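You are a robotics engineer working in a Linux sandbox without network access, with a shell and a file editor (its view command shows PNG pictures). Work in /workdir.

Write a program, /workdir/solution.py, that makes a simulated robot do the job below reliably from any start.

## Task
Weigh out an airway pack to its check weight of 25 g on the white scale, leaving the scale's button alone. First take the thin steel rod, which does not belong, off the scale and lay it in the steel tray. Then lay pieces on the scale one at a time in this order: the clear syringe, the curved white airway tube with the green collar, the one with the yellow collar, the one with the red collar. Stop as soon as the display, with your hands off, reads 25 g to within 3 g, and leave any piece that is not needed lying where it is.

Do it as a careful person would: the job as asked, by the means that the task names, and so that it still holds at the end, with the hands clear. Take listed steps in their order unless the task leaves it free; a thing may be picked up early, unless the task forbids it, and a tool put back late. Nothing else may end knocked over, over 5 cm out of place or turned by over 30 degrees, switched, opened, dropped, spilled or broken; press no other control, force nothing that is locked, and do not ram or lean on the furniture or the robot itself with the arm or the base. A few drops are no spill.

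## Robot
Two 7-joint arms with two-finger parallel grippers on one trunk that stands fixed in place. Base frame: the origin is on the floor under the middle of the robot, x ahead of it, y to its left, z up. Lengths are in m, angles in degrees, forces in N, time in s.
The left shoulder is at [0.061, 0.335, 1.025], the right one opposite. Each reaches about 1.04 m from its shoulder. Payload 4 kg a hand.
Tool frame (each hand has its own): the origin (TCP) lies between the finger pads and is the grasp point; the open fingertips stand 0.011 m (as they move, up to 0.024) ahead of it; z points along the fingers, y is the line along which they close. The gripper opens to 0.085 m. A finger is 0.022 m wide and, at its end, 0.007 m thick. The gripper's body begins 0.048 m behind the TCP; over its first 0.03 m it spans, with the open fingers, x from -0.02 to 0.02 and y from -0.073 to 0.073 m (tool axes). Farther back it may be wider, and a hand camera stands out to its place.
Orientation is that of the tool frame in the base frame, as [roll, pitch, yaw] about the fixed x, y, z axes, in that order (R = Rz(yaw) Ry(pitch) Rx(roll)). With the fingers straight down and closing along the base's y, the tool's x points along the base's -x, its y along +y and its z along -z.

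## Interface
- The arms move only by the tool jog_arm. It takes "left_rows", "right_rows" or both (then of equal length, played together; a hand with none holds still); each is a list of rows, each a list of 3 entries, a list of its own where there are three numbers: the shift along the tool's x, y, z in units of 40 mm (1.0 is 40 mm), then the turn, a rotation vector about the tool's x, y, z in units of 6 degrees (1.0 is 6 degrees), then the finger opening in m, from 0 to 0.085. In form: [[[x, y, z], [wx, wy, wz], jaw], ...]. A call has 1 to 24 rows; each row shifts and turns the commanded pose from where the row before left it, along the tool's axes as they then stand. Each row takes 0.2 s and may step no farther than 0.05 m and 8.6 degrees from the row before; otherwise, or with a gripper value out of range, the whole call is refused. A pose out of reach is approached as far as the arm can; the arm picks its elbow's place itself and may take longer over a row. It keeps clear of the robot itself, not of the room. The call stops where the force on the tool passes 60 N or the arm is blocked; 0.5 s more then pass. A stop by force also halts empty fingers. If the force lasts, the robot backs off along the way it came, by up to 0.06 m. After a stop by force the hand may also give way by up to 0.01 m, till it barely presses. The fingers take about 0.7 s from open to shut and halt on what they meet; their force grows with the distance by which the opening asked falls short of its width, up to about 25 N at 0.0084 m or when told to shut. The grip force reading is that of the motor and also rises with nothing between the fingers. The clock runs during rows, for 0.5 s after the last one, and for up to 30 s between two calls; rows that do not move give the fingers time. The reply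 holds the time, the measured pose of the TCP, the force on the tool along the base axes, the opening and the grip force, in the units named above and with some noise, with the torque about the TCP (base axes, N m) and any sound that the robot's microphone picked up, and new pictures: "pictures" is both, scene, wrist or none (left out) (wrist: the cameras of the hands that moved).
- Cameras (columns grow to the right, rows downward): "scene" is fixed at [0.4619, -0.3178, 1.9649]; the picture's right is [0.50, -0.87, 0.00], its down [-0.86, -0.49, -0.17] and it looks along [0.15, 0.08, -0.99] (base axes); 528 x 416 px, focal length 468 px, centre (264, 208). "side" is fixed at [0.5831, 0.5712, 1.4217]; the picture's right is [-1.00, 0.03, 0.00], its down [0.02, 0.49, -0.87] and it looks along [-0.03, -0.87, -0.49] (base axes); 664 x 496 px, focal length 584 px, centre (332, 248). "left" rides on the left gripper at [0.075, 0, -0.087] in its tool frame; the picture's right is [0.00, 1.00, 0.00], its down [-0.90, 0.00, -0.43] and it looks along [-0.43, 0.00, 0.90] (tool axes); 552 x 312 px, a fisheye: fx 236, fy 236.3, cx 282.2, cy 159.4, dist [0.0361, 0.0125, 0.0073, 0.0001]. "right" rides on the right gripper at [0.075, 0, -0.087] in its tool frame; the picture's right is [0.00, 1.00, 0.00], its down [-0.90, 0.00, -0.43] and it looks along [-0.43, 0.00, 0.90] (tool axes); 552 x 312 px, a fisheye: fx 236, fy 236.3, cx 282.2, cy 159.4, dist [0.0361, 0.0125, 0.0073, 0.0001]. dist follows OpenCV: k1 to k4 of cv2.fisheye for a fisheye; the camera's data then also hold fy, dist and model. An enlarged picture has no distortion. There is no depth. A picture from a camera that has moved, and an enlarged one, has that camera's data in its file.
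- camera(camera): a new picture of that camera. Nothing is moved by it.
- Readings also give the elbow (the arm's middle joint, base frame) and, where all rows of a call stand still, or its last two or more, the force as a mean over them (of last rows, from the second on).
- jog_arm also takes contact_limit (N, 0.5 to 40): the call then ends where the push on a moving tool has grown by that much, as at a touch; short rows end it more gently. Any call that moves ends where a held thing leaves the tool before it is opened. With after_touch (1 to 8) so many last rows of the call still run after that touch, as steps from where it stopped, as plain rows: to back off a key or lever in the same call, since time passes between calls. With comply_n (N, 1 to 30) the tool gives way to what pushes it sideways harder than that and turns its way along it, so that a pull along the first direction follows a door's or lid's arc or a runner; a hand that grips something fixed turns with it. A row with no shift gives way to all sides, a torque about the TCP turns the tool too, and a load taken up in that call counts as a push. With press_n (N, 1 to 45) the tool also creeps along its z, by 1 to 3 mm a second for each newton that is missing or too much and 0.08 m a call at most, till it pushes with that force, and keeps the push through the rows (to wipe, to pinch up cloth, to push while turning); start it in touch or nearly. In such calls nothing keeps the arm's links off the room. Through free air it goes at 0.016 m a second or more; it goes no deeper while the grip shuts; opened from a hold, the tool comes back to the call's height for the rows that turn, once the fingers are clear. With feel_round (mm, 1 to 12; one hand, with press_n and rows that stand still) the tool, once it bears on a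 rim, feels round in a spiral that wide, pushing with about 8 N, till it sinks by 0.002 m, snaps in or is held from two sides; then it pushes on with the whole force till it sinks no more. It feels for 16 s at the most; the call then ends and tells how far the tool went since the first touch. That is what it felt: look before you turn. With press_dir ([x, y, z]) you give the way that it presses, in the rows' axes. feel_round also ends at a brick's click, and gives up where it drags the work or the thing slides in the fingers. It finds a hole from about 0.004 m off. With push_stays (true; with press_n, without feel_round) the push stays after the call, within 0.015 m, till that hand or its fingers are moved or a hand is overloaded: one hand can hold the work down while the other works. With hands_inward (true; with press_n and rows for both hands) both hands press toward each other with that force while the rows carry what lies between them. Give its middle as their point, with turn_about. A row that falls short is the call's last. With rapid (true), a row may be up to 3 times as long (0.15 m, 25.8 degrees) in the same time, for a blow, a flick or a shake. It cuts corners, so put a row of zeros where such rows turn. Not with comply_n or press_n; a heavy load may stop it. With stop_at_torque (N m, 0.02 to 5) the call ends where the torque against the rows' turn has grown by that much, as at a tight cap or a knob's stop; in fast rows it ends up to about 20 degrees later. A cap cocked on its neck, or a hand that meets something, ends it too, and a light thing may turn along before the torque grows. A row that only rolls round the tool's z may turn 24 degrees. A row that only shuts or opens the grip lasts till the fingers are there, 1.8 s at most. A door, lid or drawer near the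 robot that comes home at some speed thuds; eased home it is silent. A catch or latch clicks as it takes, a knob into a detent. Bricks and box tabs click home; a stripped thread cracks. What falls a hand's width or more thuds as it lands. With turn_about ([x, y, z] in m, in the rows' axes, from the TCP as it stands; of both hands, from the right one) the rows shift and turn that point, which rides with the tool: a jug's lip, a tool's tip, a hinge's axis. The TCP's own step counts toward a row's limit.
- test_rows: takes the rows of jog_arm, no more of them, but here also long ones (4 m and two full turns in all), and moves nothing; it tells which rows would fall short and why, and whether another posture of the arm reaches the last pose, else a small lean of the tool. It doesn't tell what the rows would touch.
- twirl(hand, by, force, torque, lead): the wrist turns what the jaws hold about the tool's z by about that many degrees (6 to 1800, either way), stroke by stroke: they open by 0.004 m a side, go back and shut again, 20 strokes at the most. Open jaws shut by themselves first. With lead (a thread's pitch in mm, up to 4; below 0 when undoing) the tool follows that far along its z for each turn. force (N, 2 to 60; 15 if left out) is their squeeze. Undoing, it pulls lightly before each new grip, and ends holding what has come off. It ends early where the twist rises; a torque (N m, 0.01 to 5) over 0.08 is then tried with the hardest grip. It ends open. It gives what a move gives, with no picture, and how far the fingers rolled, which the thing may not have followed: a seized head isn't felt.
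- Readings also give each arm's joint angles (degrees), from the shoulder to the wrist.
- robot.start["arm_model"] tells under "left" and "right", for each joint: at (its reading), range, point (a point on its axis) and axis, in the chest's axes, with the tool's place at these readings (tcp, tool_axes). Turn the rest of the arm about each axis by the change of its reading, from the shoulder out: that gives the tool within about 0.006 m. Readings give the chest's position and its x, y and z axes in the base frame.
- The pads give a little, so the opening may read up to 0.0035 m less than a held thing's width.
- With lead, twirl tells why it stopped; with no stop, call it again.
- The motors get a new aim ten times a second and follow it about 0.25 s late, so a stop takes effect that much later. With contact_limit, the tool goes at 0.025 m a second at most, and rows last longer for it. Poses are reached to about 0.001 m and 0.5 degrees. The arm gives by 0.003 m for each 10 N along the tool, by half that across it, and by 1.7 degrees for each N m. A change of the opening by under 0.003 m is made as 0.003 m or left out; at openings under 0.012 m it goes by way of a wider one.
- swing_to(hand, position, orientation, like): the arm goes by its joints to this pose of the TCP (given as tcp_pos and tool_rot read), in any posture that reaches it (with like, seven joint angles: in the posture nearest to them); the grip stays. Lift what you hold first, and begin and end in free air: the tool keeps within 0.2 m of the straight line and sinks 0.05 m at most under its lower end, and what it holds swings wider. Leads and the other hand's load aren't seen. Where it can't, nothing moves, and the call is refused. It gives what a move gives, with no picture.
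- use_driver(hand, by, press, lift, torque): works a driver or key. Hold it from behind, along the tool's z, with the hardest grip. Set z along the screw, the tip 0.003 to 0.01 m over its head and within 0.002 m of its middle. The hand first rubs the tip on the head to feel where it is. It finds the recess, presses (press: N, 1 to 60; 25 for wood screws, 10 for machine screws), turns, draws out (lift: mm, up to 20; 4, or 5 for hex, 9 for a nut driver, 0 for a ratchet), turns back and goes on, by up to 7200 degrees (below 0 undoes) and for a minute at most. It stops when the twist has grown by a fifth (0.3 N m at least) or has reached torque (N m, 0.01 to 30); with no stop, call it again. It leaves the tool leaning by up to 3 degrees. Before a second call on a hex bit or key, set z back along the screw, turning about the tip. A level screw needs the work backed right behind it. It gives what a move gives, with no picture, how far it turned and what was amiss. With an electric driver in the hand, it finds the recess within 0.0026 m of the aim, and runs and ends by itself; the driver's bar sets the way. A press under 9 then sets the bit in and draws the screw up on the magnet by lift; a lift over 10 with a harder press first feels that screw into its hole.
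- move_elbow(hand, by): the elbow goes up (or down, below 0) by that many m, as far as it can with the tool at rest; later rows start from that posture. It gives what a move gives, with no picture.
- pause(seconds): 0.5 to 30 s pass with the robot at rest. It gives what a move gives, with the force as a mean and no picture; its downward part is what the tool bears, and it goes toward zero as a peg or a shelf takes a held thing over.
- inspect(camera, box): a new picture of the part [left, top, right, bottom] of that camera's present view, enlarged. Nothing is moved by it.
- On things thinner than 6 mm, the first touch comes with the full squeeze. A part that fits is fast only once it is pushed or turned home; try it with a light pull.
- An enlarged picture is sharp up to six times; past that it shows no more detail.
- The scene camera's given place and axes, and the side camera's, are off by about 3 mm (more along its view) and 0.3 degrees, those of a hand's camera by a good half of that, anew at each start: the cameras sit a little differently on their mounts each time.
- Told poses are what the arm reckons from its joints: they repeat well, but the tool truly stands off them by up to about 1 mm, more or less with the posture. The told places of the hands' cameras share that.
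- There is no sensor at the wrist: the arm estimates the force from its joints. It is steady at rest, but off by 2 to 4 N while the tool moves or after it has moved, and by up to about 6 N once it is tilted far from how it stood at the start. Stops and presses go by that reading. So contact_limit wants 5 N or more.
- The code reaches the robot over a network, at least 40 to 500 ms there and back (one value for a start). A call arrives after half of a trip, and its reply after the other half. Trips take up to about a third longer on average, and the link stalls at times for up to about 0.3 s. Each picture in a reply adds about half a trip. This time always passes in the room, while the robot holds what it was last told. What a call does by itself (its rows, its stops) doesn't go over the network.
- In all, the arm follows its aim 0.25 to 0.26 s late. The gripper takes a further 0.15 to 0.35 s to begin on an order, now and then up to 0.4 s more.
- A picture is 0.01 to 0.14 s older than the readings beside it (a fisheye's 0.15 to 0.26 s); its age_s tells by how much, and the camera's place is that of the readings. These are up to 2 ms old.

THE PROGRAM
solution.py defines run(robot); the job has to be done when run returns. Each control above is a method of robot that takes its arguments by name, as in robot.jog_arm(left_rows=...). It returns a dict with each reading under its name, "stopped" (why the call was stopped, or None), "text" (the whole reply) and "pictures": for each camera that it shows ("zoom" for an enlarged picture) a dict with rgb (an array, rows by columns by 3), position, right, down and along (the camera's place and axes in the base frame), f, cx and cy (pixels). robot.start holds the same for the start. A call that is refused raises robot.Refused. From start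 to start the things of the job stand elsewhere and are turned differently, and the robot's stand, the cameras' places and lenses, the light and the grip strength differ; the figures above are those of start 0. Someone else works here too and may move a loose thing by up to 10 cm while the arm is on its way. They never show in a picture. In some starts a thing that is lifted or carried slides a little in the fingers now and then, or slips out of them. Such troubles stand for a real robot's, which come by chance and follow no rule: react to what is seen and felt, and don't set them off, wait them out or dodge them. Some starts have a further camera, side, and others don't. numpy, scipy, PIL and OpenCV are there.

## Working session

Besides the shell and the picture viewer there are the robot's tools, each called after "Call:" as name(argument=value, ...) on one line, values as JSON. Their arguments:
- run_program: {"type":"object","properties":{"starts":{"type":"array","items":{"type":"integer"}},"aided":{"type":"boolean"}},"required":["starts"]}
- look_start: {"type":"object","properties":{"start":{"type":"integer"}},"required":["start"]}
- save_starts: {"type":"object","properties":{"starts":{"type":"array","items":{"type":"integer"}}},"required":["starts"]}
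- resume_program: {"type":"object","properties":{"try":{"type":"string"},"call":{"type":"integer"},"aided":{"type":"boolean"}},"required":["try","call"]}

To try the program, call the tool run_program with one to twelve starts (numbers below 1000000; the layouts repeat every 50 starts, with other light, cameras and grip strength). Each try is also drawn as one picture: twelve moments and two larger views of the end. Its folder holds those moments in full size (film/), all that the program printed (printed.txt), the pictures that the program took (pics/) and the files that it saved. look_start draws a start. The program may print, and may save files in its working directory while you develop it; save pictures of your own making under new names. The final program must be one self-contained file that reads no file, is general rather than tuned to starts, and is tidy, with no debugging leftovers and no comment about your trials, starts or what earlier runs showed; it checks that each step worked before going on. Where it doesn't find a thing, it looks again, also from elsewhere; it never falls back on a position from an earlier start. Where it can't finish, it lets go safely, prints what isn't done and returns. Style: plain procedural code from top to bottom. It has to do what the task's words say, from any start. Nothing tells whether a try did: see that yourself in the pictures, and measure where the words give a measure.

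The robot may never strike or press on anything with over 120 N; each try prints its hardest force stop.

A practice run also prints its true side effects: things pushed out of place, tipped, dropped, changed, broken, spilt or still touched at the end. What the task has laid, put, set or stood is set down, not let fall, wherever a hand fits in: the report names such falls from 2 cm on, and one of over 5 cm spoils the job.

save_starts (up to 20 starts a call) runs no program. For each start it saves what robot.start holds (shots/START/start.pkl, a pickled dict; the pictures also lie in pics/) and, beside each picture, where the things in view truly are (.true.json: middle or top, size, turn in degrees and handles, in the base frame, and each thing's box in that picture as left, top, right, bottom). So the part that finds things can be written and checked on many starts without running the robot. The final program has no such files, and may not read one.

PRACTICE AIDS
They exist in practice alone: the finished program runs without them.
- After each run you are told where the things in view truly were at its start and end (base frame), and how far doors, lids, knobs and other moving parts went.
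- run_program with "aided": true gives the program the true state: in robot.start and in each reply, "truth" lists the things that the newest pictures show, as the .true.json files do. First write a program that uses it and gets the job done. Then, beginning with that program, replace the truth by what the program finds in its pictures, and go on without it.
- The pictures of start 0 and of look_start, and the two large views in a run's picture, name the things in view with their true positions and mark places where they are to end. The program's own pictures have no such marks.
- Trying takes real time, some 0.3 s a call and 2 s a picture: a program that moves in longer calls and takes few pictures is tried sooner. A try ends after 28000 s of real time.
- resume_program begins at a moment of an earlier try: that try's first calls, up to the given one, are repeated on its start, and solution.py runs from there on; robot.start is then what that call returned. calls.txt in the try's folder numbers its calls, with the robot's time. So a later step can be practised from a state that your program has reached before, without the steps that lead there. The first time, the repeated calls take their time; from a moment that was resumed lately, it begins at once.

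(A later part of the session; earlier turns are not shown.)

```bash
cd /workdir && ls -la src && cat src/a_head.py src/b_shapes.py
```

```text
total 72
drwxr-xr-x 2 agent agent  4096 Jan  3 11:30 .
drwxr-xr-x 8 agent agent  4096 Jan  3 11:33 ..
-rw-r--r-- 1 agent agent  1319 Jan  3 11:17 a_head.py
-rw-r--r-- 1 agent agent  4839 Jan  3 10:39 b_shapes.py
-rw-r--r-- 1 agent agent 11100 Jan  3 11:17 c_vision.py
-rw-r--r-- 1 agent agent  2959 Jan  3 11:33 d_display.py
-rw-r--r-- 1 agent agent  7012 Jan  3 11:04 e_arm.py
-rw-r--r-- 1 agent agent  8924 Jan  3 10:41 f_plan.py
-rw-r--r-- 1 agent agent  7810 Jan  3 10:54 x_aided.py
-rw-r--r-- 1 agent agent  7626 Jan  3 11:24 x_press.py
"""Weigh out an airway pack: rod into the tray, then pieces onto the scale until it reads 25 g.

A thing's pose is [x, y, yaw, side], where side is -1 for an airway that lies on its other face.
A hand's pose is [x, y, z, heading, pitch, roll]: heading is the way its camera side points, pitch
leans the fingers that way, and roll leans them sideways. Lengths are in m, angles in radians.
"""
import cv2
import numpy as np
from scipy.fft import next_fast_len
from scipy.ndimage import map_coordinates
from scipy.spatial.transform import Rotation

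CHECK_WEIGHT, TOLERANCE = 25, 3
PIECES = ("syringe", "green", "yellow", "red")
HANDS = ("left", "right")
DEG = np.pi / 180

COUNTER_HEIGHT = 0.885
TOP = {"counter": 0.0, "scale": 0.018, "tray": 0.002}
ROOM = {"scale": (-0.070, 0.110, -0.085, 0.085), "tray": (-0.112, 0.112, -0.072, 0.072)}
SLOT = {"rod": (0, 0, 0), "syringe": (0.045, 0, 0), "green": (0.045, 0.05, 0), "yellow": (0.045, 0.05, 0),
        "red": (-0.045, 0.02, 90 * DEG)}
BUTTON = (-0.086, -0.055)
DISPLAY = (-0.086, 0.0)
COLLARS = {"green": (0.4, 0.75, 0.55), "yellow": (1.05, 0.85, 0.3), "red": (0.9, 0.36, 0.37)}

TINT, RISE, EDGE = range(3)
FAINT_EDGE = 0.015

WRIST_TO_TCP = 0.3095
UPPER_ARM, FOREARM = 0.421, 0.3145
REACH = 0.727
REST_JOINTS = [-11, 8, 0, 111, 0, 61, 11]
TIP_GAP = 0.0015
TOUCH = 6


# ---------------------------------------------------------------- shapes

def airway(length):
    """Shape of a curved airway tube with its collar and flange at the -x end; it is taken across its whole bow."""
    spine = length * np.array([(-.5, -.095), (-.285, -.01), (-.11, .117), (.02, .164),
                               (.144, .164), (.267, .111), (.525, -.091)])
    low, high = spine[0] - (0, 0.013), spine[0] + (0, 0.013)
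    body = [(*spine[a], *spine[b], 0.0065, 0.015) for a, b in ((2, 3), (3, 4), (4, 5), (5, 6), (0, 6), (0, 2), (1, 5))]
    body += [(*a, *b, 0.002, 0.018) for a, b in ((low, high), (low, spine[6] - 0.003), (high, spine[3] + (0, 0.004)))]
    grips = [(x, 0.12 * x, 7 * DEG, cost) for x, cost in ((0.004, 0), (-0.002, 0.3), (0.01, 0.3))]
    return dict(body=body, grips=grips, width=0.012 + 0.29 * length, axis=0.007, spine=spine)


# body: upright slabs with round ends (x0, y0, x1, y1, radius, height); grips: (x, y, direction, cost)
SHAPES = {
    "scale": dict(body=[(-0.093, v, 0.093, v, 0.017, 0.018) for v in np.linspace(-0.068, 0.068, 7)]
                  + [(u, -0.068, u, 0.068, 0.017, 0.018) for u in (-0.093, 0.093)]
                  + [(*BUTTON, *BUTTON, 0.018, 0.026)], axis=0.018),
    "tray": dict(body=[(-0.116, v, 0.116, v, 0.004, 0.024) for v in (-0.076, 0.076)]
                 + [(u, -0.076, u, 0.076, 0.004, 0.024) for u in (-0.116, 0.116)], axis=0.024),
    "rod": dict(body=[(-0.071, 0, 0.071, 0, 0.005, 0.009)], width=0.009, axis=0.005,
                grips=[(-0.018, 0, 0, 0), (-0.032, 0, 0, .3), (0.002, 0, 0, .3)]),
    "syringe": dict(body=[(-0.045, 0, 0.046, 0, 0.008, 0.016), (0.037, -0.014, 0.037, 0.014, 0.002, 0.016)],
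                    width=0.016, axis=0.008, grips=[(0, 0, 0, 0), (-0.018, 0, 0, .3), (0.014, 0, 0, .3)]),
    "green": airway(0.08),
    "yellow": airway(0.09),
    "red": airway(0.10),
}


def wrap(angle):
    return (angle + np.pi) % (2 * np.pi) - np.pi


def turned(points, angle):
    points, cos, sin = np.asarray(points, float), np.cos(angle), np.sin(angle)
    return np.stack([points[..., 0] * cos - points[..., 1] * sin, points[..., 0] * sin + points[..., 1] * cos], -1)


def placed(points, pose):
    """A thing's own points (n, 2) in the base frame, for one pose or an array of poses."""
    pose = np.asarray(pose, float)[..., None, :]
    mirror = np.stack([np.ones_like(pose[..., 3]), pose[..., 3]], -1)
    return pose[..., :2] + turned(np.asarray(points, float) * mirror, pose[..., 2])


def local(points, pose):
    return turned(np.asarray(points) - pose[:2], -pose[2])


def beads(name):
    """Points along the middle of a piece, and the piece's radius at each."""
    rows = np.array([(*point, part[4]) for part in SHAPES[name]["body"] for point in
                     np.linspace(part[:2], part[2:4], 2 + int(np.hypot(*np.subtract(part[:2], part[2:4])) / 0.016))])
    return rows[:, :2], rows[:, 2]


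def margin_in(points, target, pose):
    """How far points lie inside the part of the scale or tray where things may be laid."""
    u, v = np.moveaxis(local(points, pose), -1, 0)
    low_u, high_u, low_v, high_v = ROOM[target]
    return np.minimum(np.minimum(u - low_u, high_u - u), np.minimum(v - low_v, high_v - v))


def support(job, point):
    """What lies under a point: the scale, the tray or the bare counter."""
    for name, half in (("scale", (0.11, 0.085)), ("tray", (0.12, 0.08))):
        if name in job["poses"] and np.all(np.abs(local(point[:2], job["poses"][name])) < half):
            return name
    return "counter"


def foot(job, name, pose):
    return job["level"] + (0 if name in ROOM else TOP[support(job, pose)])


def obstacles(job, names):
    """The slabs of these things in the base frame, with the heights of their tops."""
    slabs = [np.array([[9.0, 9.0, 9.0, 9.0, 0.0, 0.0]])]
    for name in names:
        pose, body = job["poses"][name], np.array(SHAPES[name]["body"])
        slabs.append(np.column_stack([placed(body[:, :2], pose), placed(body[:, 2:4], pose),
                                      body[:, 4], body[:, 5] + foot(job, name, pose)]))
    return np.vstack(slabs)


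def gaps(points, slabs):
    """Distance, seen from above, from each point to each slab."""
    dx, dy = points[..., 0, None] - slabs[:, 0], points[..., 1, None] - slabs[:, 1]
    sx, sy = slabs[:, 2] - slabs[:, 0], slabs[:, 3] - slabs[:, 1]
    share = np.clip((dx * sx + dy * sy) / (sx * sx + sy * sy + 1e-12), 0, 1)
    return np.hypot(dx - share * sx, dy - share * sy) - slabs[:, 4]


def clearance(points, slabs):
    """Least distance from each set of points (..., n, 3) to the slabs."""
    flat = points.reshape(-1, 3)
    near = gaps(flat[::7], slabs).min(0) < 0.06
    near[0] = True
    return np.maximum(gaps(points, slabs[near]), points[..., 2, None] - slabs[near, 5]).min((-1, -2))
```

```bash
cd /workdir && cat src/c_vision.py src/d_display.py
```

```text
# ---------------------------------------------------------------- outlines

def stroke(points, weight, kind=EDGE, up=0.0, radius=0.0):
    """Marks along a line, as rows of (x, y, normal, height over the thing's axis, radius, kind, weight).

    The normal points to the line's left. With a radius the marks lie on the flank of a round body.
    """
    points = np.array(points, float)
    marks = []
        count = int(np.ceil(np.linalg.norm(b - a) / 0.003))
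        normal = np.arctan2(b[0] - a[0], a[1] - b[1])
        marks += [(*(a + (b - a) * (i + 0.5) / count), normal, up, radius, kind) for i in range(count)]
    return np.column_stack([marks, np.full(len(marks), weight / len(marks))])


def flanks(points, weight, radius, kind=EDGE):
    """Marks on both sides of a round body; their normals point outward, or inward if the radius is below 0."""
    return np.vstack([stroke(line, weight / 2, kind, radius=radius) for line in (points, points[::-1])])


def rod_part(start, end, weight, radius, kind=EDGE):
    return flanks([(start, 0), (end, 0)], weight, radius, kind)


def across(x, half, weight, kind=EDGE, up=0.0):
    """Marks across a thing's length; their normals point along +x, or along -x if half is below 0."""
    return stroke([(x, half), (x, -half)], weight, kind, up)


def rounded(half_x, half_y, corner):
    """A closed line, clockwise, round a rectangle with round corners."""
    arc = np.linspace(90, 0, 4) * DEG
    quarter = corner * np.column_stack([np.cos(arc), np.sin(arc)]) + (half_x - corner, half_y - corner)
    half = np.vstack([quarter, quarter[::-1] * (1, -1)])
    return np.vstack([half, -half, half[:1]])


def airway_outline(spine):
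    way = (spine[1] - spine[0]) / np.linalg.norm(spine[1] - spine[0])
    collar = spine[0] + np.outer((0.004, 0.019, 0.023), way)
    tip = turned((spine[-1] - spine[-2]) / np.linalg.norm(spine[-1] - spine[-2]), np.pi / 2)
    tube = np.vstack([collar[2], spine[2:]])
    return [flanks(tube, 1.5, 0.0055), flanks(tube, 3, -0.0055, RISE), flanks(tube, 1.5, 0.0105, RISE),
            stroke([spine[-1] - 0.005 * tip, spine[-1] + 0.005 * tip], 0.5, RISE),
            stroke([spine[0] - (0, 0.014), spine[0] + (0, 0.014)], 1, up=0.007),
            flanks(collar[:2], 0.7, 0.007), flanks(collar[:2], 2.5, 0.003, TINT)]


OUTLINES = {name: np.vstack(parts) for name, parts in {
    "scale": [stroke(rounded(0.11, 0.085, 0.017), 3), stroke(rounded(0.11, 0.085, 0.017)[::-1], 1, RISE),
              stroke(rounded(0.0118, 0.03, 0.001) + DISPLAY, 1, RISE),
              stroke(rounded(0.009, 0.009, 0.0089) + BUTTON, 1, RISE, up=0.003)],
    "tray": [stroke(rounded(0.118, 0.078, 0.012), 2), stroke(rounded(0.109, 0.069, 0.008), 1, up=-0.02)],
    "rod": [rod_part(-0.073, 0.018, 1.5, 0.0045), rod_part(-0.073, 0.018, 1, -0.003, RISE),
            rod_part(-0.073, 0.018, 1.5, 0.0075, RISE), rod_part(0.022, 0.056, 1, 0.0016),
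            rod_part(0.024, 0.054, 1.5, 0.004, RISE), rod_part(0.058, 0.074, 0.7, 0.007, RISE),
            across(-0.075, 0.004, 0.6), across(0.019, 0.004, 0.5), across(0.075, 0.005, 0.6),
            across(-0.078, -0.004, 0.4, RISE), across(0.078, 0.004, 0.4, RISE),
            rod_part(-0.095, -0.083, -1, 0.004), rod_part(0.083, 0.095, -1, 0.004)],
    "syringe": [rod_part(-0.037, 0.032, 2, 0.009), rod_part(-0.037, 0.032, 3, 0.0105, RISE),
                rod_part(-0.03, 0.03, -1.5, 0.002), rod_part(0.041, 0.051, 0.5, 0.011, RISE),
                across(-0.039, 0.006, 0.5), across(-0.04, -0.006, 0.6, RISE), across(-0.032, 0.005, 0.4, RISE),
                across(0.0375, 0.015, 1.5, up=0.005), across(0.0515, 0.006, 0.7), across(0.058, 0.007, 0.6, RISE),
                rod_part(-0.065, -0.053, -0.7, 0.009), rod_part(0.062, 0.074, -0.7, 0.009)],
    **{name: airway_outline(SHAPES[name]["spine"]) for name in COLLARS},
}.items()}


# ---------------------------------------------------------------- seeing

def project(picture, points):
    offset = np.asarray(points, float) - picture["position"]
    depth = np.maximum(offset @ picture["along"], 0.01)
    return np.stack([picture["cx"] + picture["f"] * (offset @ picture["right"]) / depth,
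                     picture["cy"] + picture["f"] * (offset @ picture["down"]) / depth], -1)


def lay_flat(picture, frame, height, xs, ys):
    """What a picture shows of a level plane, over a grid in a frame's axes, and where it shows anything."""
    grid = np.stack(np.meshgrid(xs, ys), -1)
    points = np.dstack([frame[:2] + turned(grid, frame[2]), np.full(grid.shape[:2], height)])
    pixels = (project(picture, points) - 0.5).astype(np.float32)
    image = cv2.remap(picture["rgb"], pixels, None, cv2.INTER_CUBIC, borderMode=cv2.BORDER_REPLICATE)
    return image.astype(np.float32), cv2.remap(picture["clear"], pixels, None, cv2.INTER_NEAREST) > 0


def tint(image, seen, name):
    """From -1 to 1, how much each pixel has the colour of an airway's collar."""
    if name not in COLLARS:
        return np.zeros(seen.shape)
    light = image.sum(-1)
    colour = image - np.median(image[seen & (light >= np.median(light[seen]))], 0)
    colour -= colour.mean(-1, keepdims=True)
    wanted = np.log(COLLARS[name]) - np.log(COLLARS[name]).mean()
    strength = colour @ wanted / np.linalg.norm(wanted)
    likeness = strength / (np.linalg.norm(colour, axis=-1) + 1e-6)
    return 2 * np.clip(strength / 0.25, 0, 1) * np.clip((likeness - 0.75) / 0.15, 0, 1) - 1


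def fields(image, seen, name):
    """Maps that marks are matched with: collar colour, rise of brightness, and edges of either sign."""
    image = np.log(cv2.GaussianBlur(image, (0, 0), 0.8) + 8)
    slope = cv2.Sobel(image, -1, 1, 0, scale=1 / 8) + 1j * cv2.Sobel(image, -1, 0, 1, scale=1 / 8)
    energy = (np.abs(slope) ** 2).mean(-1)
    energy = energy + max(FAINT_EDGE ** 2, 8 * np.median(energy[seen]))
    return np.array([tint(image, seen, name), slope.mean(-1) / np.sqrt(energy), (slope ** 2).mean(-1) / energy]) * seen


def marks_at(name, poses, lean):
    """Where a thing's marks appear on the plane of its axis, and the values that the fields should have there.

    Poses are [x, y, yaw, side, size]; lean is how far the line of sight runs sideways as it sinks.
    """
    marks = OUTLINES[name]
    poses = poses[:, None]
    angle = poses[..., 2] + poses[..., 3] * marks[:, 2]
    normal, lean = np.exp(1j * angle), complex(*lean)
    own = (marks[:, 0] + 1j * poses[..., 3] * marks[:, 1]) * np.exp(1j * poses[..., 2])
    flank = normal * marks[:, 4] * np.hypot(1, (lean / normal).real)
    spots = poses[..., 0] + 1j * poses[..., 1] + poses[..., 4] * (own + flank + lean * marks[:, 3])
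    kinds = marks[:, 5].astype(int)
    return spots, kinds, marks[:, 6] * normal ** kinds


def rough_poses(name, maps, grain, lean, yaws, reach):
    """The likeliest few poses of a thing, counted from the middle of the maps."""
    small = maps.reshape(3, -1, 3, maps.shape[2] // 3, 3).mean((2, 4))
    count = small.shape[1]
    spectra = np.fft.fft2(small)
    along = (np.arange(count) - (count - 1) / 2) * 3 * grain
    inside = np.hypot(*np.meshgrid(along, along)) <= reach
    poses = np.array([(0, 0, yaw, side, 1) for side in ((1, -1) if name in COLLARS else (1,)) for yaw in yaws])
    spots, kinds, values = marks_at(name, poses, lean)
    peaks = []
    for pose, spot, value in zip(poses, spots / (3 * grain), values):
        stencil = np.zeros(small.shape, complex)
        np.add.at(stencil, (kinds, np.round(spot.imag).astype(int), np.round(spot.real).astype(int)), value)
        match = np.fft.ifft2(sum(spectra[i] * np.fft.fft2(stencil[i]).conj() for i in set(kinds))).real * inside
        row, column = np.unravel_index(match.argmax(), match.shape)
        peaks.append((match[row, column], pose + (along[column], along[row], 0, 0, 0)))
    found = []
    for _, pose in sorted(peaks, key=lambda peak: -peak[0]):
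        if all(np.abs((pose - other) / (0.015, 0.015, 25 * DEG, 1, 1)).max() > 1 for other in found):
            found.append(pose)
    return found[:4]


def fit(name, maps, seen, grain, lean, pose):
    """Refine a pose; gives how well the visible marks match, their share of all marks, and the pose."""
    weights = np.maximum(OUTLINES[name][:, 6], 0)
    length = np.hypot(*OUTLINES[name][:, :2].T).max()
    moves = np.stack(np.meshgrid(*[(0, -1, 1)] * 3, 0, (0, -1, 1)), -1).reshape(-1, 5) / (1, 1, length, 1, 2 * length)
    moves[:, :2] = turned(moves[:, :2], pose[2])
    step = 2 * grain
    for _ in range(16):
        poses = pose + moves * step
        poses[:, 4] = np.clip(poses[:, 4], 0.95, 1.05)
        spots, kinds, values = marks_at(name, poses, lean)
        pixels = [axis / grain + (len(seen) - 1) / 2 for axis in (spots.imag, spots.real)]
        match = (map_coordinates(maps, [kinds + 0 * spots.real, *pixels], order=1) * values.conj()).real.sum(-1)
        best = match.argmax()
        pose, step = poses[best], step if best else step / 2
        if step < 0.4 * grain:
            break
    share = map_coordinates(seen, [axis[best] for axis in pixels], order=0) @ weights / weights.sum()
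    return match[best] / weights.sum() / max(share, 0.2), share, pose


def find(picture, name, height, middle, reach, yaws=None):
    """Look for a thing within reach of a point: (how well it matches, share of it in view, pose), best first."""
    grain = max(0.0015 if name in ROOM else 0.001, reach / 350)
    count = 3 * next_fast_len(int((reach + np.hypot(*OUTLINES[name][:, :2].T).max() + 0.02) / (1.5 * grain)))
    along = (np.arange(count) - (count - 1) / 2) * grain
    image, seen = lay_flat(picture, np.array([*middle, 0]), height, along, along)
    seen = cv2.erode(seen.astype(np.uint8), np.ones((5, 5))) > 0
    if seen.sum() < 1000:
        return []
    maps = fields(image, seen, name)
    eye = np.asarray(picture["position"])
    lean = (middle - eye[:2]) / (eye[2] - height)
    found = []
    for pose in rough_poses(name, maps, grain, lean, np.arange(0, 360, 5) * DEG if yaws is None else yaws, reach):
        match, share, pose = fit(name, maps, seen, grain, lean + pose[:2] / (eye[2] - height), pose)
        found.append((match, share, pose + (*middle, 0, 0, 0)))
    return sorted(found, key=lambda sighting: -sighting[0] * np.sqrt(sighting[1]))


def own_hand(job, hand, picture):
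    """The part of a hand camera's picture that its own fingers leave clear."""
    jaw = job["now"][hand + "_grip_width"]
    clear = np.ones(picture["rgb"].shape[:2], np.uint8)
    finger = finger_points(jaw)
    link = np.vstack([finger[-6:], [(x, y, -0.07) for x in (-0.02, 0.02) for y in (0.005, 0.045 + jaw / 3)]])
    palm = np.array([(x, y, z) for x in (-0.02, 0.02) for y in (-0.04, 0.04) for z in (-0.05, -0.08)])
    for part in (finger[:-6], finger[-12:], link, palm):
        for mirror in (1, -1):
            pixels = project(picture, in_base(part * (1, mirror, 1), hand_pose(job, hand)))
            cv2.fillConvexPoly(clear, cv2.convexHull(np.round(pixels).astype(np.int32)), 0)
    return cv2.erode(clear, np.ones((9, 9)))


# ---------------------------------------------------------------- the display

# The ten digits, each ten cells wide, then a space and the "g"; a cell is 1.2 mm on the display.
FONT = np.array([[".+#".index(cell) for cell in row] for row in """
...++++......+++.......++++.....+++++........+++...++++++++....++++....++++++++....+##++.....++++...................
.+######....+###+....+######...+######......+###...#######+..+######..+########+.+######+..+######..................
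.####+##+..#####+...+####+##+.+###++##++...+####...##++++....####+##+..+++++###+.###++###++###++##+.................
+##+..##+..+#+##+...+##...###++##...###+...#####...##+.......##+...+........##+.+##+..+##++##...###+.......+##+++#+.
+##...+##+...+##+.........###+......##++..+##+##...##++++....##............+##...##+..+##++##...+##+......+########.
+##...+##+...+##+........+##+....++###+..++#++##...#######+.+##+###+......+##+...+######+.+##...###+.....+###+.+###.
+##...+##+...+##+.......+###.....####+...+#+++##..+########++#######++....##+....+######..+###++###+.....+##+..+###.
+##...+##+...+##+......###+......++###+.+##..+##....+...+##++##+..###+...+##+....###++###+.+#######+.....+##+..+###.
+##...+##+...+##+.....+##+..........###+###++####+......+###+##...+##+...###+...+##+..+##+..++++###+.....+##+..+###.
+##+..##++...+##+....+##+.....+++...+##+##########.++...+###.##...+##+...##+....###+..+##+......###+.....+##+..+###.
.##+++##+....+##+...+###+.....+##+++###+.+++++##+++##+++###+.##++.###+..+##+....+##+..+##++##+++##+......+###+.+###.
.+######...########++########+.#######+......+##...#######+..+######+...+##+.....#######+..#######........+########.
..+###+....+#######++########+.++####+........+#....+####+....+####+....+#+.......+####+....+###+..........+##++###.
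""".split()], np.float32)


def printed(grams):
    """How the display looks with this reading, at three pixels to a cell."""
    line = np.hstack([FONT[:, 10 * int(digit):][:, :10] for digit in str(grams)] + [FONT[:, 100:]])
    side = (42 - line.shape[1]) // 2
    return cv2.GaussianBlur(np.kron(np.pad(line, ((1, 0), (side, side))), np.ones((3, 3), np.float32)), (0, 0), 1)


def read_digits(picture, scale, height):
    """The grams that fit the display best, and their lead over the next best; no lead if it is not legible."""
    grain = 0.0004 * scale[4]
    frame = np.array([*(scale[:2] + scale[4] * turned(DISPLAY, scale[2])), scale[2] - np.pi / 2])
    image, seen = lay_flat(picture, frame, height, np.arange(-70, 71) * grain, np.arange(32, -24, -1) * grain)
    grey = cv2.GaussianBlur(image.mean(-1), (0, 0), 0.7)
    ink = cv2.morphologyEx(grey, cv2.MORPH_CLOSE, np.ones((17, 17))) - grey
    misfits = [1 - cv2.matchTemplate(ink, printed(grams), cv2.TM_CCOEFF_NORMED).max() for grams in range(100)]
    best, second = np.sort(misfits)[:2]
    legible = best < 0.2 and seen[6:-6, 12:-12].mean() > 0.98
    return int(np.argmin(misfits)), second / best - 1 if legible else 0
```

```bash
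cd /workdir && cat src/e_arm.py src/f_plan.py
```

```text
# ---------------------------------------------------------------- the arms

def tool_axes(pose):
    """Rotation matrices of hand poses."""
    pose = np.asarray(pose, float)
    angles = np.stack([pose[..., 3], pose[..., 5], -pose[..., 4]], -1)
    axes = Rotation.from_euler("ZXY", angles.reshape(-1, 3)).as_matrix() * (1, -1, -1)
    return axes.reshape(pose.shape[:-1] + (3, 3))


def in_base(points, pose):
    pose = np.asarray(pose, float)
    return pose[..., None, :3] + points @ np.swapaxes(tool_axes(pose), -1, -2)


def tip_ahead(jaw):
    """How far the fingertips stand ahead of the TCP; they swing forward as they close."""
    return np.sqrt(0.0571 ** 2 - (jaw / 2 - 0.0049) ** 2) - 0.0324


def finger_points(jaw):
    """Points on one finger, from its tip back to its knuckle, in the tool frame."""
    sections = [(0, 0.011, 0, 0.007), (0.007, 0.011, 0, 0.0135), (0.02, 0.011, 0, 0.0135), (0.038, 0.019, 0, 0.032)]
    return np.array([(x, jaw / 2 + y, tip_ahead(jaw) - back) for back, half, *sides in sections
                     for x in (-half, 0, half) for y in sides])


def hand_points(jaw):
    half = np.vstack([finger_points(jaw), [(-0.014, 0.069, -0.07), (0.014, 0.069, -0.07), (-0.054, 0.018, -0.08),
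                                           (-0.054, 0.018, -0.13), (0.098, 0.015, -0.1), (-0.046, 0.02, -0.19)]])
    return np.vstack([half, half * (1, -1, 1)])


def lowest(pose, jaw):
    return in_base(hand_points(jaw), pose)[..., 2].min(-1)


def shoulder(job, hand):
    return np.add(job["robot"].start["chest position"], job["robot"].start["arm_model"][hand]["point"][1])


def outward(job, hand, point):
    offset = np.asarray(point)[..., :2] - shoulder(job, hand)[:2]
    return np.arctan2(offset[..., 1], offset[..., 0])


def strain(job, hand, pose):
    """A cost for how awkward hand poses are for the arm; infinite where it cannot take them."""
    ahead = tool_axes(pose)[..., 2]
    arm = pose[..., :3] - WRIST_TO_TCP * ahead - shoulder(job, hand)
    span = np.linalg.norm(arm, axis=-1)
    bend = np.arccos(np.clip((span ** 2 + FOREARM ** 2 - UPPER_ARM ** 2) / (2 * span * FOREARM), -1, 1))
    slope, way = np.arcsin(arm[..., 2] / span) - bend, np.arctan2(arm[..., 1], arm[..., 0])
    forearm = np.stack([np.cos(slope) * np.cos(way), np.cos(slope) * np.sin(way), np.sin(slope)], -1)
    wrist = np.arccos(np.clip((forearm * ahead).sum(-1), -1, 1))
    twist = np.abs(wrap(pose[..., 3] - outward(job, hand, pose)))
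    cost = (np.maximum(span - 0.69, 0) / 0.035) ** 2 + np.maximum(1 - wrist / (20 * DEG), 0) ** 2 + (twist / 2) ** 2
    return np.where((span < REACH) & (span > 0.3) & (twist < 125 * DEG) & (wrist < 105 * DEG), cost, np.inf)


def hand_pose(job, hand):
    """The measured pose, with the heading counted on from the last one that was asked for."""
    axes = Rotation.from_euler("xyz", job["now"][hand + "_tool_rot"], degrees=True).as_matrix() * (1, -1, -1)
    heading, roll, pitch = Rotation.from_matrix(axes).as_euler("ZXY")
    heading = job["heading"][hand] + wrap(heading - job["heading"][hand])
    return np.array([*job["now"][hand + "_tcp_pos"], heading, -pitch, roll])


def raised(pose, up, back=0.0):
    """A hand pose moved straight up, and back along its fingers."""
    pose = np.array(pose, float)
    pose[..., :3] += np.array([0, 0, up]) - back * tool_axes(pose)[..., 2]
    return pose


def rows_through(job, hand, poses, jaw, step, turn):
    """Rows that lead through these poses, and the heading that each row ends with."""
    path = [hand_pose(job, hand)]
    for pose in poses:
        pose, way = np.array(pose, float), outward(job, hand, pose)
        pose[3] = way + wrap(pose[3] - way)
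        change = pose - path[-1]
        count = max(np.linalg.norm(change[:3]) / step, np.linalg.norm(change[3:]) / turn, 1)
        path.extend(np.linspace(path[-1], pose, int(np.ceil(count)) + 1)[1:])
    rows = []
    for here, there in zip(path, path[1:]):
        axes = tool_axes(here)
        spin = Rotation.from_matrix(axes.T @ tool_axes(there)).as_rotvec()
        rows.append([(axes.T @ (there - here)[:3] / 0.04).tolist(), (spin / (6 * DEG)).tolist(), float(jaw)])
    return rows, [pose[3] for pose in path[1:]]


def in_reach(job, hand, poses):
    for step, turn in ((0.15, 25 * DEG), (1.0, 90 * DEG)):
        rows, _ = rows_through(job, hand, poses, job["jaw"][hand], step, turn)
        if len(rows) <= 24:
            return "every row is in reach" in job["robot"].test_rows(**{hand + "_rows": rows})["text"]
    return False


def move(job, hand, poses, jaw=None, step=0.03, **options):
    """Take a hand through these poses and let it settle; False if it was stopped on the way."""
    jaw = job["jaw"][hand] = job["jaw"][hand] if jaw is None else jaw
    rows, headings = rows_through(job, hand, poses, jaw, step, 6.5 * DEG)
    rows += [[[0, 0, 0], [0, 0, 0], float(jaw)]] * 2
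    headings += [hand_pose(job, hand)[3] if not headings else headings[-1]] * 2
    for first in range(0, len(rows), 24):
        job["now"] = job["robot"].jog_arm(**{hand + "_rows": rows[first:first + 24]}, **options)
        job["heading"][hand] = np.mean(headings[first:first + 24])
        if job["now"]["stopped"]:
            return False
    return True


def arrived(job, hand, pose):
    here = hand_pose(job, hand)
    return np.linalg.norm(here[:3] - pose[:3]) < 0.006 and np.abs(wrap(here[3:] - pose[3:])).max() < 3 * DEG


def rest_pose(job, hand):
    x, y, _ = shoulder(job, hand)
    return np.array([x + 0.33, y * 1.2, job["level"] + 0.11, 0, 0, 0])


def route(job, hand, pose):
    """Way of an empty hand to a pose: above all the things, and below the wall cabinet."""
    here = hand_pose(job, hand)
    if np.linalg.norm(here[:2] - pose[:2]) < 0.02 and abs(wrap(here[3] - pose[3])) < 20 * DEG:
        return [pose]
    ends = []
    for end in (here, pose):
        height = lowest(end, job["jaw"][hand]) - job["level"]
        ends.append(raised(end, np.clip(height, 0.06, 0.14) - height))
    return ends + [pose]


def park(job, hand):
    """Draw a hand back, and bring its arm into the upright posture that leaves every joint room to turn."""
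    rest = rest_pose(job, hand)
    if arrived(job, hand, rest):
        return
    move(job, hand, route(job, hand, rest))
    if np.abs(np.subtract(job["now"][hand + "_joint angles"], REST_JOINTS)).max() > 35:
        try:
            job["now"] = job["robot"].swing_to(hand=hand, position=rest[:3].tolist(), orientation=[180, 0, 0],
                                               like=REST_JOINTS)
            job["heading"][hand] = 0
        except job["robot"].Refused:
            job["now"] = job["robot"].move_elbow(hand=hand, by=0.2)


def travel(job, hand, pose, jaw=None):
    """Take an empty hand to a pose, with the other one out of its way."""
    park(job, HANDS[hand == "left"])
    move(job, hand, route(job, hand, pose), jaw)
    if not arrived(job, hand, pose):
        move(job, hand, [pose])
    return arrived(job, hand, pose)


# ---------------------------------------------------------------- planning

def wall_cost(job, points):
    """Things stand in front of the wall, so it is best to go no farther back than they do."""
    scale = job["poses"]["scale"]
    slabs = obstacles(job, job["poses"])[1:]
    known = (np.maximum(local(slabs[:, :2], scale), local(slabs[:, 2:4], scale))[:, 0] + slabs[:, 4]).max()
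    return (np.maximum(local(points[..., :2], scale)[..., 0].max(-1) - known, 0) / 0.025) ** 2


def crowding(room, wanted):
    return np.where(room > 0.001, 4 * np.maximum(1 - room / wanted, 0) ** 2, np.inf)


def grasps(job, hand, name, pitch):
    """The best ways for a hand at this pitch to take a piece.

    The jaws may be set askew to a piece that cannot be reached squarely: closing turns it into line.
    Each way is (cost, hand pose, opening, the piece's pose once it is gripped).
    """
    shape, pose = SHAPES[name], job["poses"][name]
    grid = np.meshgrid(range(len(shape["grips"])), (0, np.pi), np.arange(-50, 51, 10) * DEG, np.array((-8, 0, 8)) * DEG)
    index, flip, skew, roll = (axis.ravel() for axis in grid)
    grips = np.array(shape["grips"])[index]
    point = placed(grips[:, :2], pose)
    heading = pose[2] + pose[3] * grips[:, 2] + flip + skew
    hands = np.column_stack([point, 0 * roll, heading, pitch + 0 * roll, roll])
    hands[:, 2] = foot(job, name, pose) + TIP_GAP - lowest(hands, shape["width"])
    ahead = tool_axes(hands)[:, :, 2]
    depth = (hands[:, 2] - foot(job, name, pose) - shape["axis"]) / -ahead[:, 2]
    hands[:, :2] += turned((0.007 * np.sin(pitch), 0), heading) - ahead[:, :2] * depth[:, None]
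    cost = (grips[:, 3] + np.abs(skew) / (9 * DEG) + np.abs(roll) / (8 * DEG) * (0.6 + 40 * shape["width"]) ** 2 / 2
            + ((pitch - 15 * DEG) / (28 * DEG)) ** 2 + strain(job, hand, raised(hands, 0.04)))
    best = [i for i in np.argsort(cost)[:30] if np.isfinite(cost[i])]
    if not best:
        return []
    hands, cost, point, skew = hands[best], cost[best], point[best], skew[best]
    held = np.column_stack([point + turned(pose[:2] - point, skew), pose[2] + skew, pose[3] + 0 * skew])
    slabs = obstacles(job, job["poses"])
    others = obstacles(job, [other for other in job["poses"] if other not in (name, support(job, pose))])
    spots, radii = beads(name)
    swing = (gaps(placed(spots, held), others).min(-1) - radii).min(-1)
    cost = cost + 3 * ((swing < 0.003) & (np.abs(skew) > 1e-3))
    if support(job, pose) == "scale":
        slabs = slabs[slabs[:, 5] > job["level"] + TOP["scale"] + 0.001]
        slabs = np.vstack([obstacles(job, []), slabs])
    openings = shape["width"] + np.array((0.01, 0.016, 0.024, 0.032, 0.042))
    extra = np.array([crowding(clearance(in_base(hand_points(jaw), hands), slabs), 0.01) + 10 * jaw
                      + 150 * jaw * np.abs(np.sin(hands[:, 5])) for jaw in openings])
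    cost = cost + extra.min(0) + wall_cost(job, in_base(hand_points(0.04), hands))
    return [(cost[i], hands[i], openings[extra[:, i].argmin()], held[i])
            for i in np.argsort(cost)[:4] if np.isfinite(cost[i])]


def free_places(job, name, target, side):
    """Poses in which a piece lies wholly on the target and clear of the rest, with a cost for each."""
    frame = job["poses"][target]
    u, v, yaw = (axis.ravel() for axis in np.meshgrid(np.arange(-0.05, 0.071, 0.005), np.arange(-0.06, 0.061, 0.005),
                                                      np.arange(0, 360, 10) * DEG))
    poses = np.column_stack([placed(np.column_stack([u, v]), frame), frame[2] + yaw, side + 0 * yaw])
    spots, radii = beads(name)
    points = placed(spots, poses)
    margin = (margin_in(points, target, frame) - radii).min(-1)
    slot_u, slot_v, slot_yaw = SLOT[name]
    cost = (crowding(margin - 0.002, 0.012) + np.hypot(u - slot_u, np.abs(v) - slot_v) / 0.025
            + 3 * np.sin(yaw - slot_yaw) ** 2)
    keep = np.isfinite(cost)
    others = obstacles(job, [other for other in job["poses"] if other != name and other not in ROOM])
    cost = cost[keep] + crowding((gaps(points[keep], others).min(-1) - radii).min(-1) - 0.002, 0.012)
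    return poses[keep], cost


def best_place(job, hand, name, target, places, grasp, held, rise):
    """Where to lay a piece that is held like this: (cost, hand pose, the piece's pose), or None."""
    poses, cost = places
    turn = poses[:, 2] - held[2]
    hands = np.tile(grasp, (len(poses), 1))
    hands[:, :2] = poses[:, :2] + turned(grasp[:2] - held[:2], turn)
    hands[:, 2] += rise
    hands[:, 3] += turn
    cost = cost + strain(job, hand, raised(hands, 0.035))
    best = [i for i in np.argsort(cost)[:300] if np.isfinite(cost[i])]
    if not best:
        return None
    slabs = obstacles(job, [other for other in job["poses"] if other != name])
    slabs = np.vstack([slabs[:1], slabs[slabs[:, 5] > job["level"] + TOP[target] + 0.001]])
    points = in_base(hand_points(SHAPES[name]["width"] + 0.012), hands[best])
    total = cost[best] + crowding(clearance(points, slabs) - 0.002, 0.008) + wall_cost(job, points)
    pick = best[total.argmin()]
    return (total.min(), hands[pick], poses[pick]) if np.isfinite(total.min()) else None


def plans(job, name, target):
    """Ways to bring a piece to its target, the best first; the way a hand is lined up for is preferred."""
    pose = job["poses"][name]
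    places = free_places(job, name, target, pose[3])
    rise = job["level"] + TOP[target] - foot(job, name, pose)
    options = []
    for hand in HANDS:
        here = hand_pose(job, hand)
        for pitch in np.arange(0, 51, 5) * DEG:
            for cost, grasp, jaw, held in grasps(job, hand, name, pitch):
                change = np.linalg.norm(wrap(grasp[3:] - here[3:])) * 3 + np.linalg.norm(grasp[:2] - here[:2]) * 3
                options.append((cost + min(change, 1.5), hand, grasp, jaw, held))
    found = []
    for cost, hand, grasp, jaw, held in sorted(options, key=lambda option: option[0]):
        if len(found) >= 6 and cost > min(plan["cost"] for plan in found) - 0.5:
            break
        place = best_place(job, hand, name, target, places, grasp, held, rise)
        if place:
            found.append(dict(cost=cost + place[0], hand=hand, grasp=grasp, jaw=jaw, held=held, rise=rise,
                              release=place[1], laid=place[2]))
    return sorted(found, key=lambda plan: plan["cost"])


def carry_path(job, name, start, held, end):
    """Poses from start to over the end that keep the piece and the fingers just above what they pass."""
    end = np.array(end)
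    end[3] = start[3] + wrap(end[3] - outward_mean(start, end)) - wrap(start[3] - outward_mean(start, end))
    count = int(max(np.linalg.norm(end[:2] - start[:2]) / 0.02, abs(end[3] - start[3]) / (6 * DEG))) + 2
    path = np.linspace(start, end, count)
    turn = path[:, 3] - start[3]
    poses = np.column_stack([path[:, :2] + turned(held[:2] - start[:2], turn), held[2] + turn, held[3] + 0 * turn])
    hand = in_base(hand_points(SHAPES[name]["width"]), path)
    bottom = hand[..., 2].min(-1)
    piece = placed(beads(name)[0], poses)
    points = np.concatenate([hand[..., :2], piece], 1)
    above = np.concatenate([hand[..., 2] - bottom[:, None], 0 * piece[..., 0]], 1)
    slabs = obstacles(job, [other for other in job["poses"] if other != name])
    under = np.where(gaps(points, slabs) < 0.025, slabs[:, 5], job["level"]).max(-1)
    needed = np.maximum((under - above).max(-1) + 0.018, job["level"] + 0.03)
    needed = np.array([needed[max(i - 1, 0):i + 2].max() for i in range(count)])
    path[:, 2] += needed - bottom
    return list(path)


def outward_mean(start, end):
    return np.arctan2(start[1] + end[1], start[0] + end[0]) * 0.5




def vantage(job, point):
    """Hand poses, the easiest first, from which a hand's camera has a point of the counter in open view."""
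    options = []
    for hand in HANDS:
        pitch, turn = (axis.ravel() for axis in np.meshgrid(np.arange(0, 51, 10) * DEG, np.arange(-60, 61, 15) * DEG))
        poses = np.column_stack([0 * pitch, 0 * pitch, job["level"] + 0.13 + 0 * pitch,
                                 outward(job, hand, point) + turn, pitch, 0 * pitch])
        eye, ahead = np.moveaxis(in_base(np.array([(0.075, 0, -0.087), (-0.125, 0, 0.893)]), poses), 1, 0)
        ray = ahead - eye
        poses[:, :2] = point - (eye + ray * ((job["level"] - eye[:, 2]) / ray[:, 2])[:, None])[:, :2]
        cost = strain(job, hand, poses) + ((pitch - 20 * DEG) / (20 * DEG)) ** 2 + np.abs(turn) * 0.3
        if "scale" in job["poses"]:
            cost += 0.5 * np.abs(wrap(poses[:, 3] - job["poses"]["scale"][2]))
        cost += np.linalg.norm(poses[:, :2] - hand_pose(job, hand)[:2], axis=1)
        options += [(cost[i], hand, poses[i]) for i in np.argsort(cost)[:2] if np.isfinite(cost[i])]
    return [option[1:] for option in sorted(options, key=lambda option: option[0])]
```

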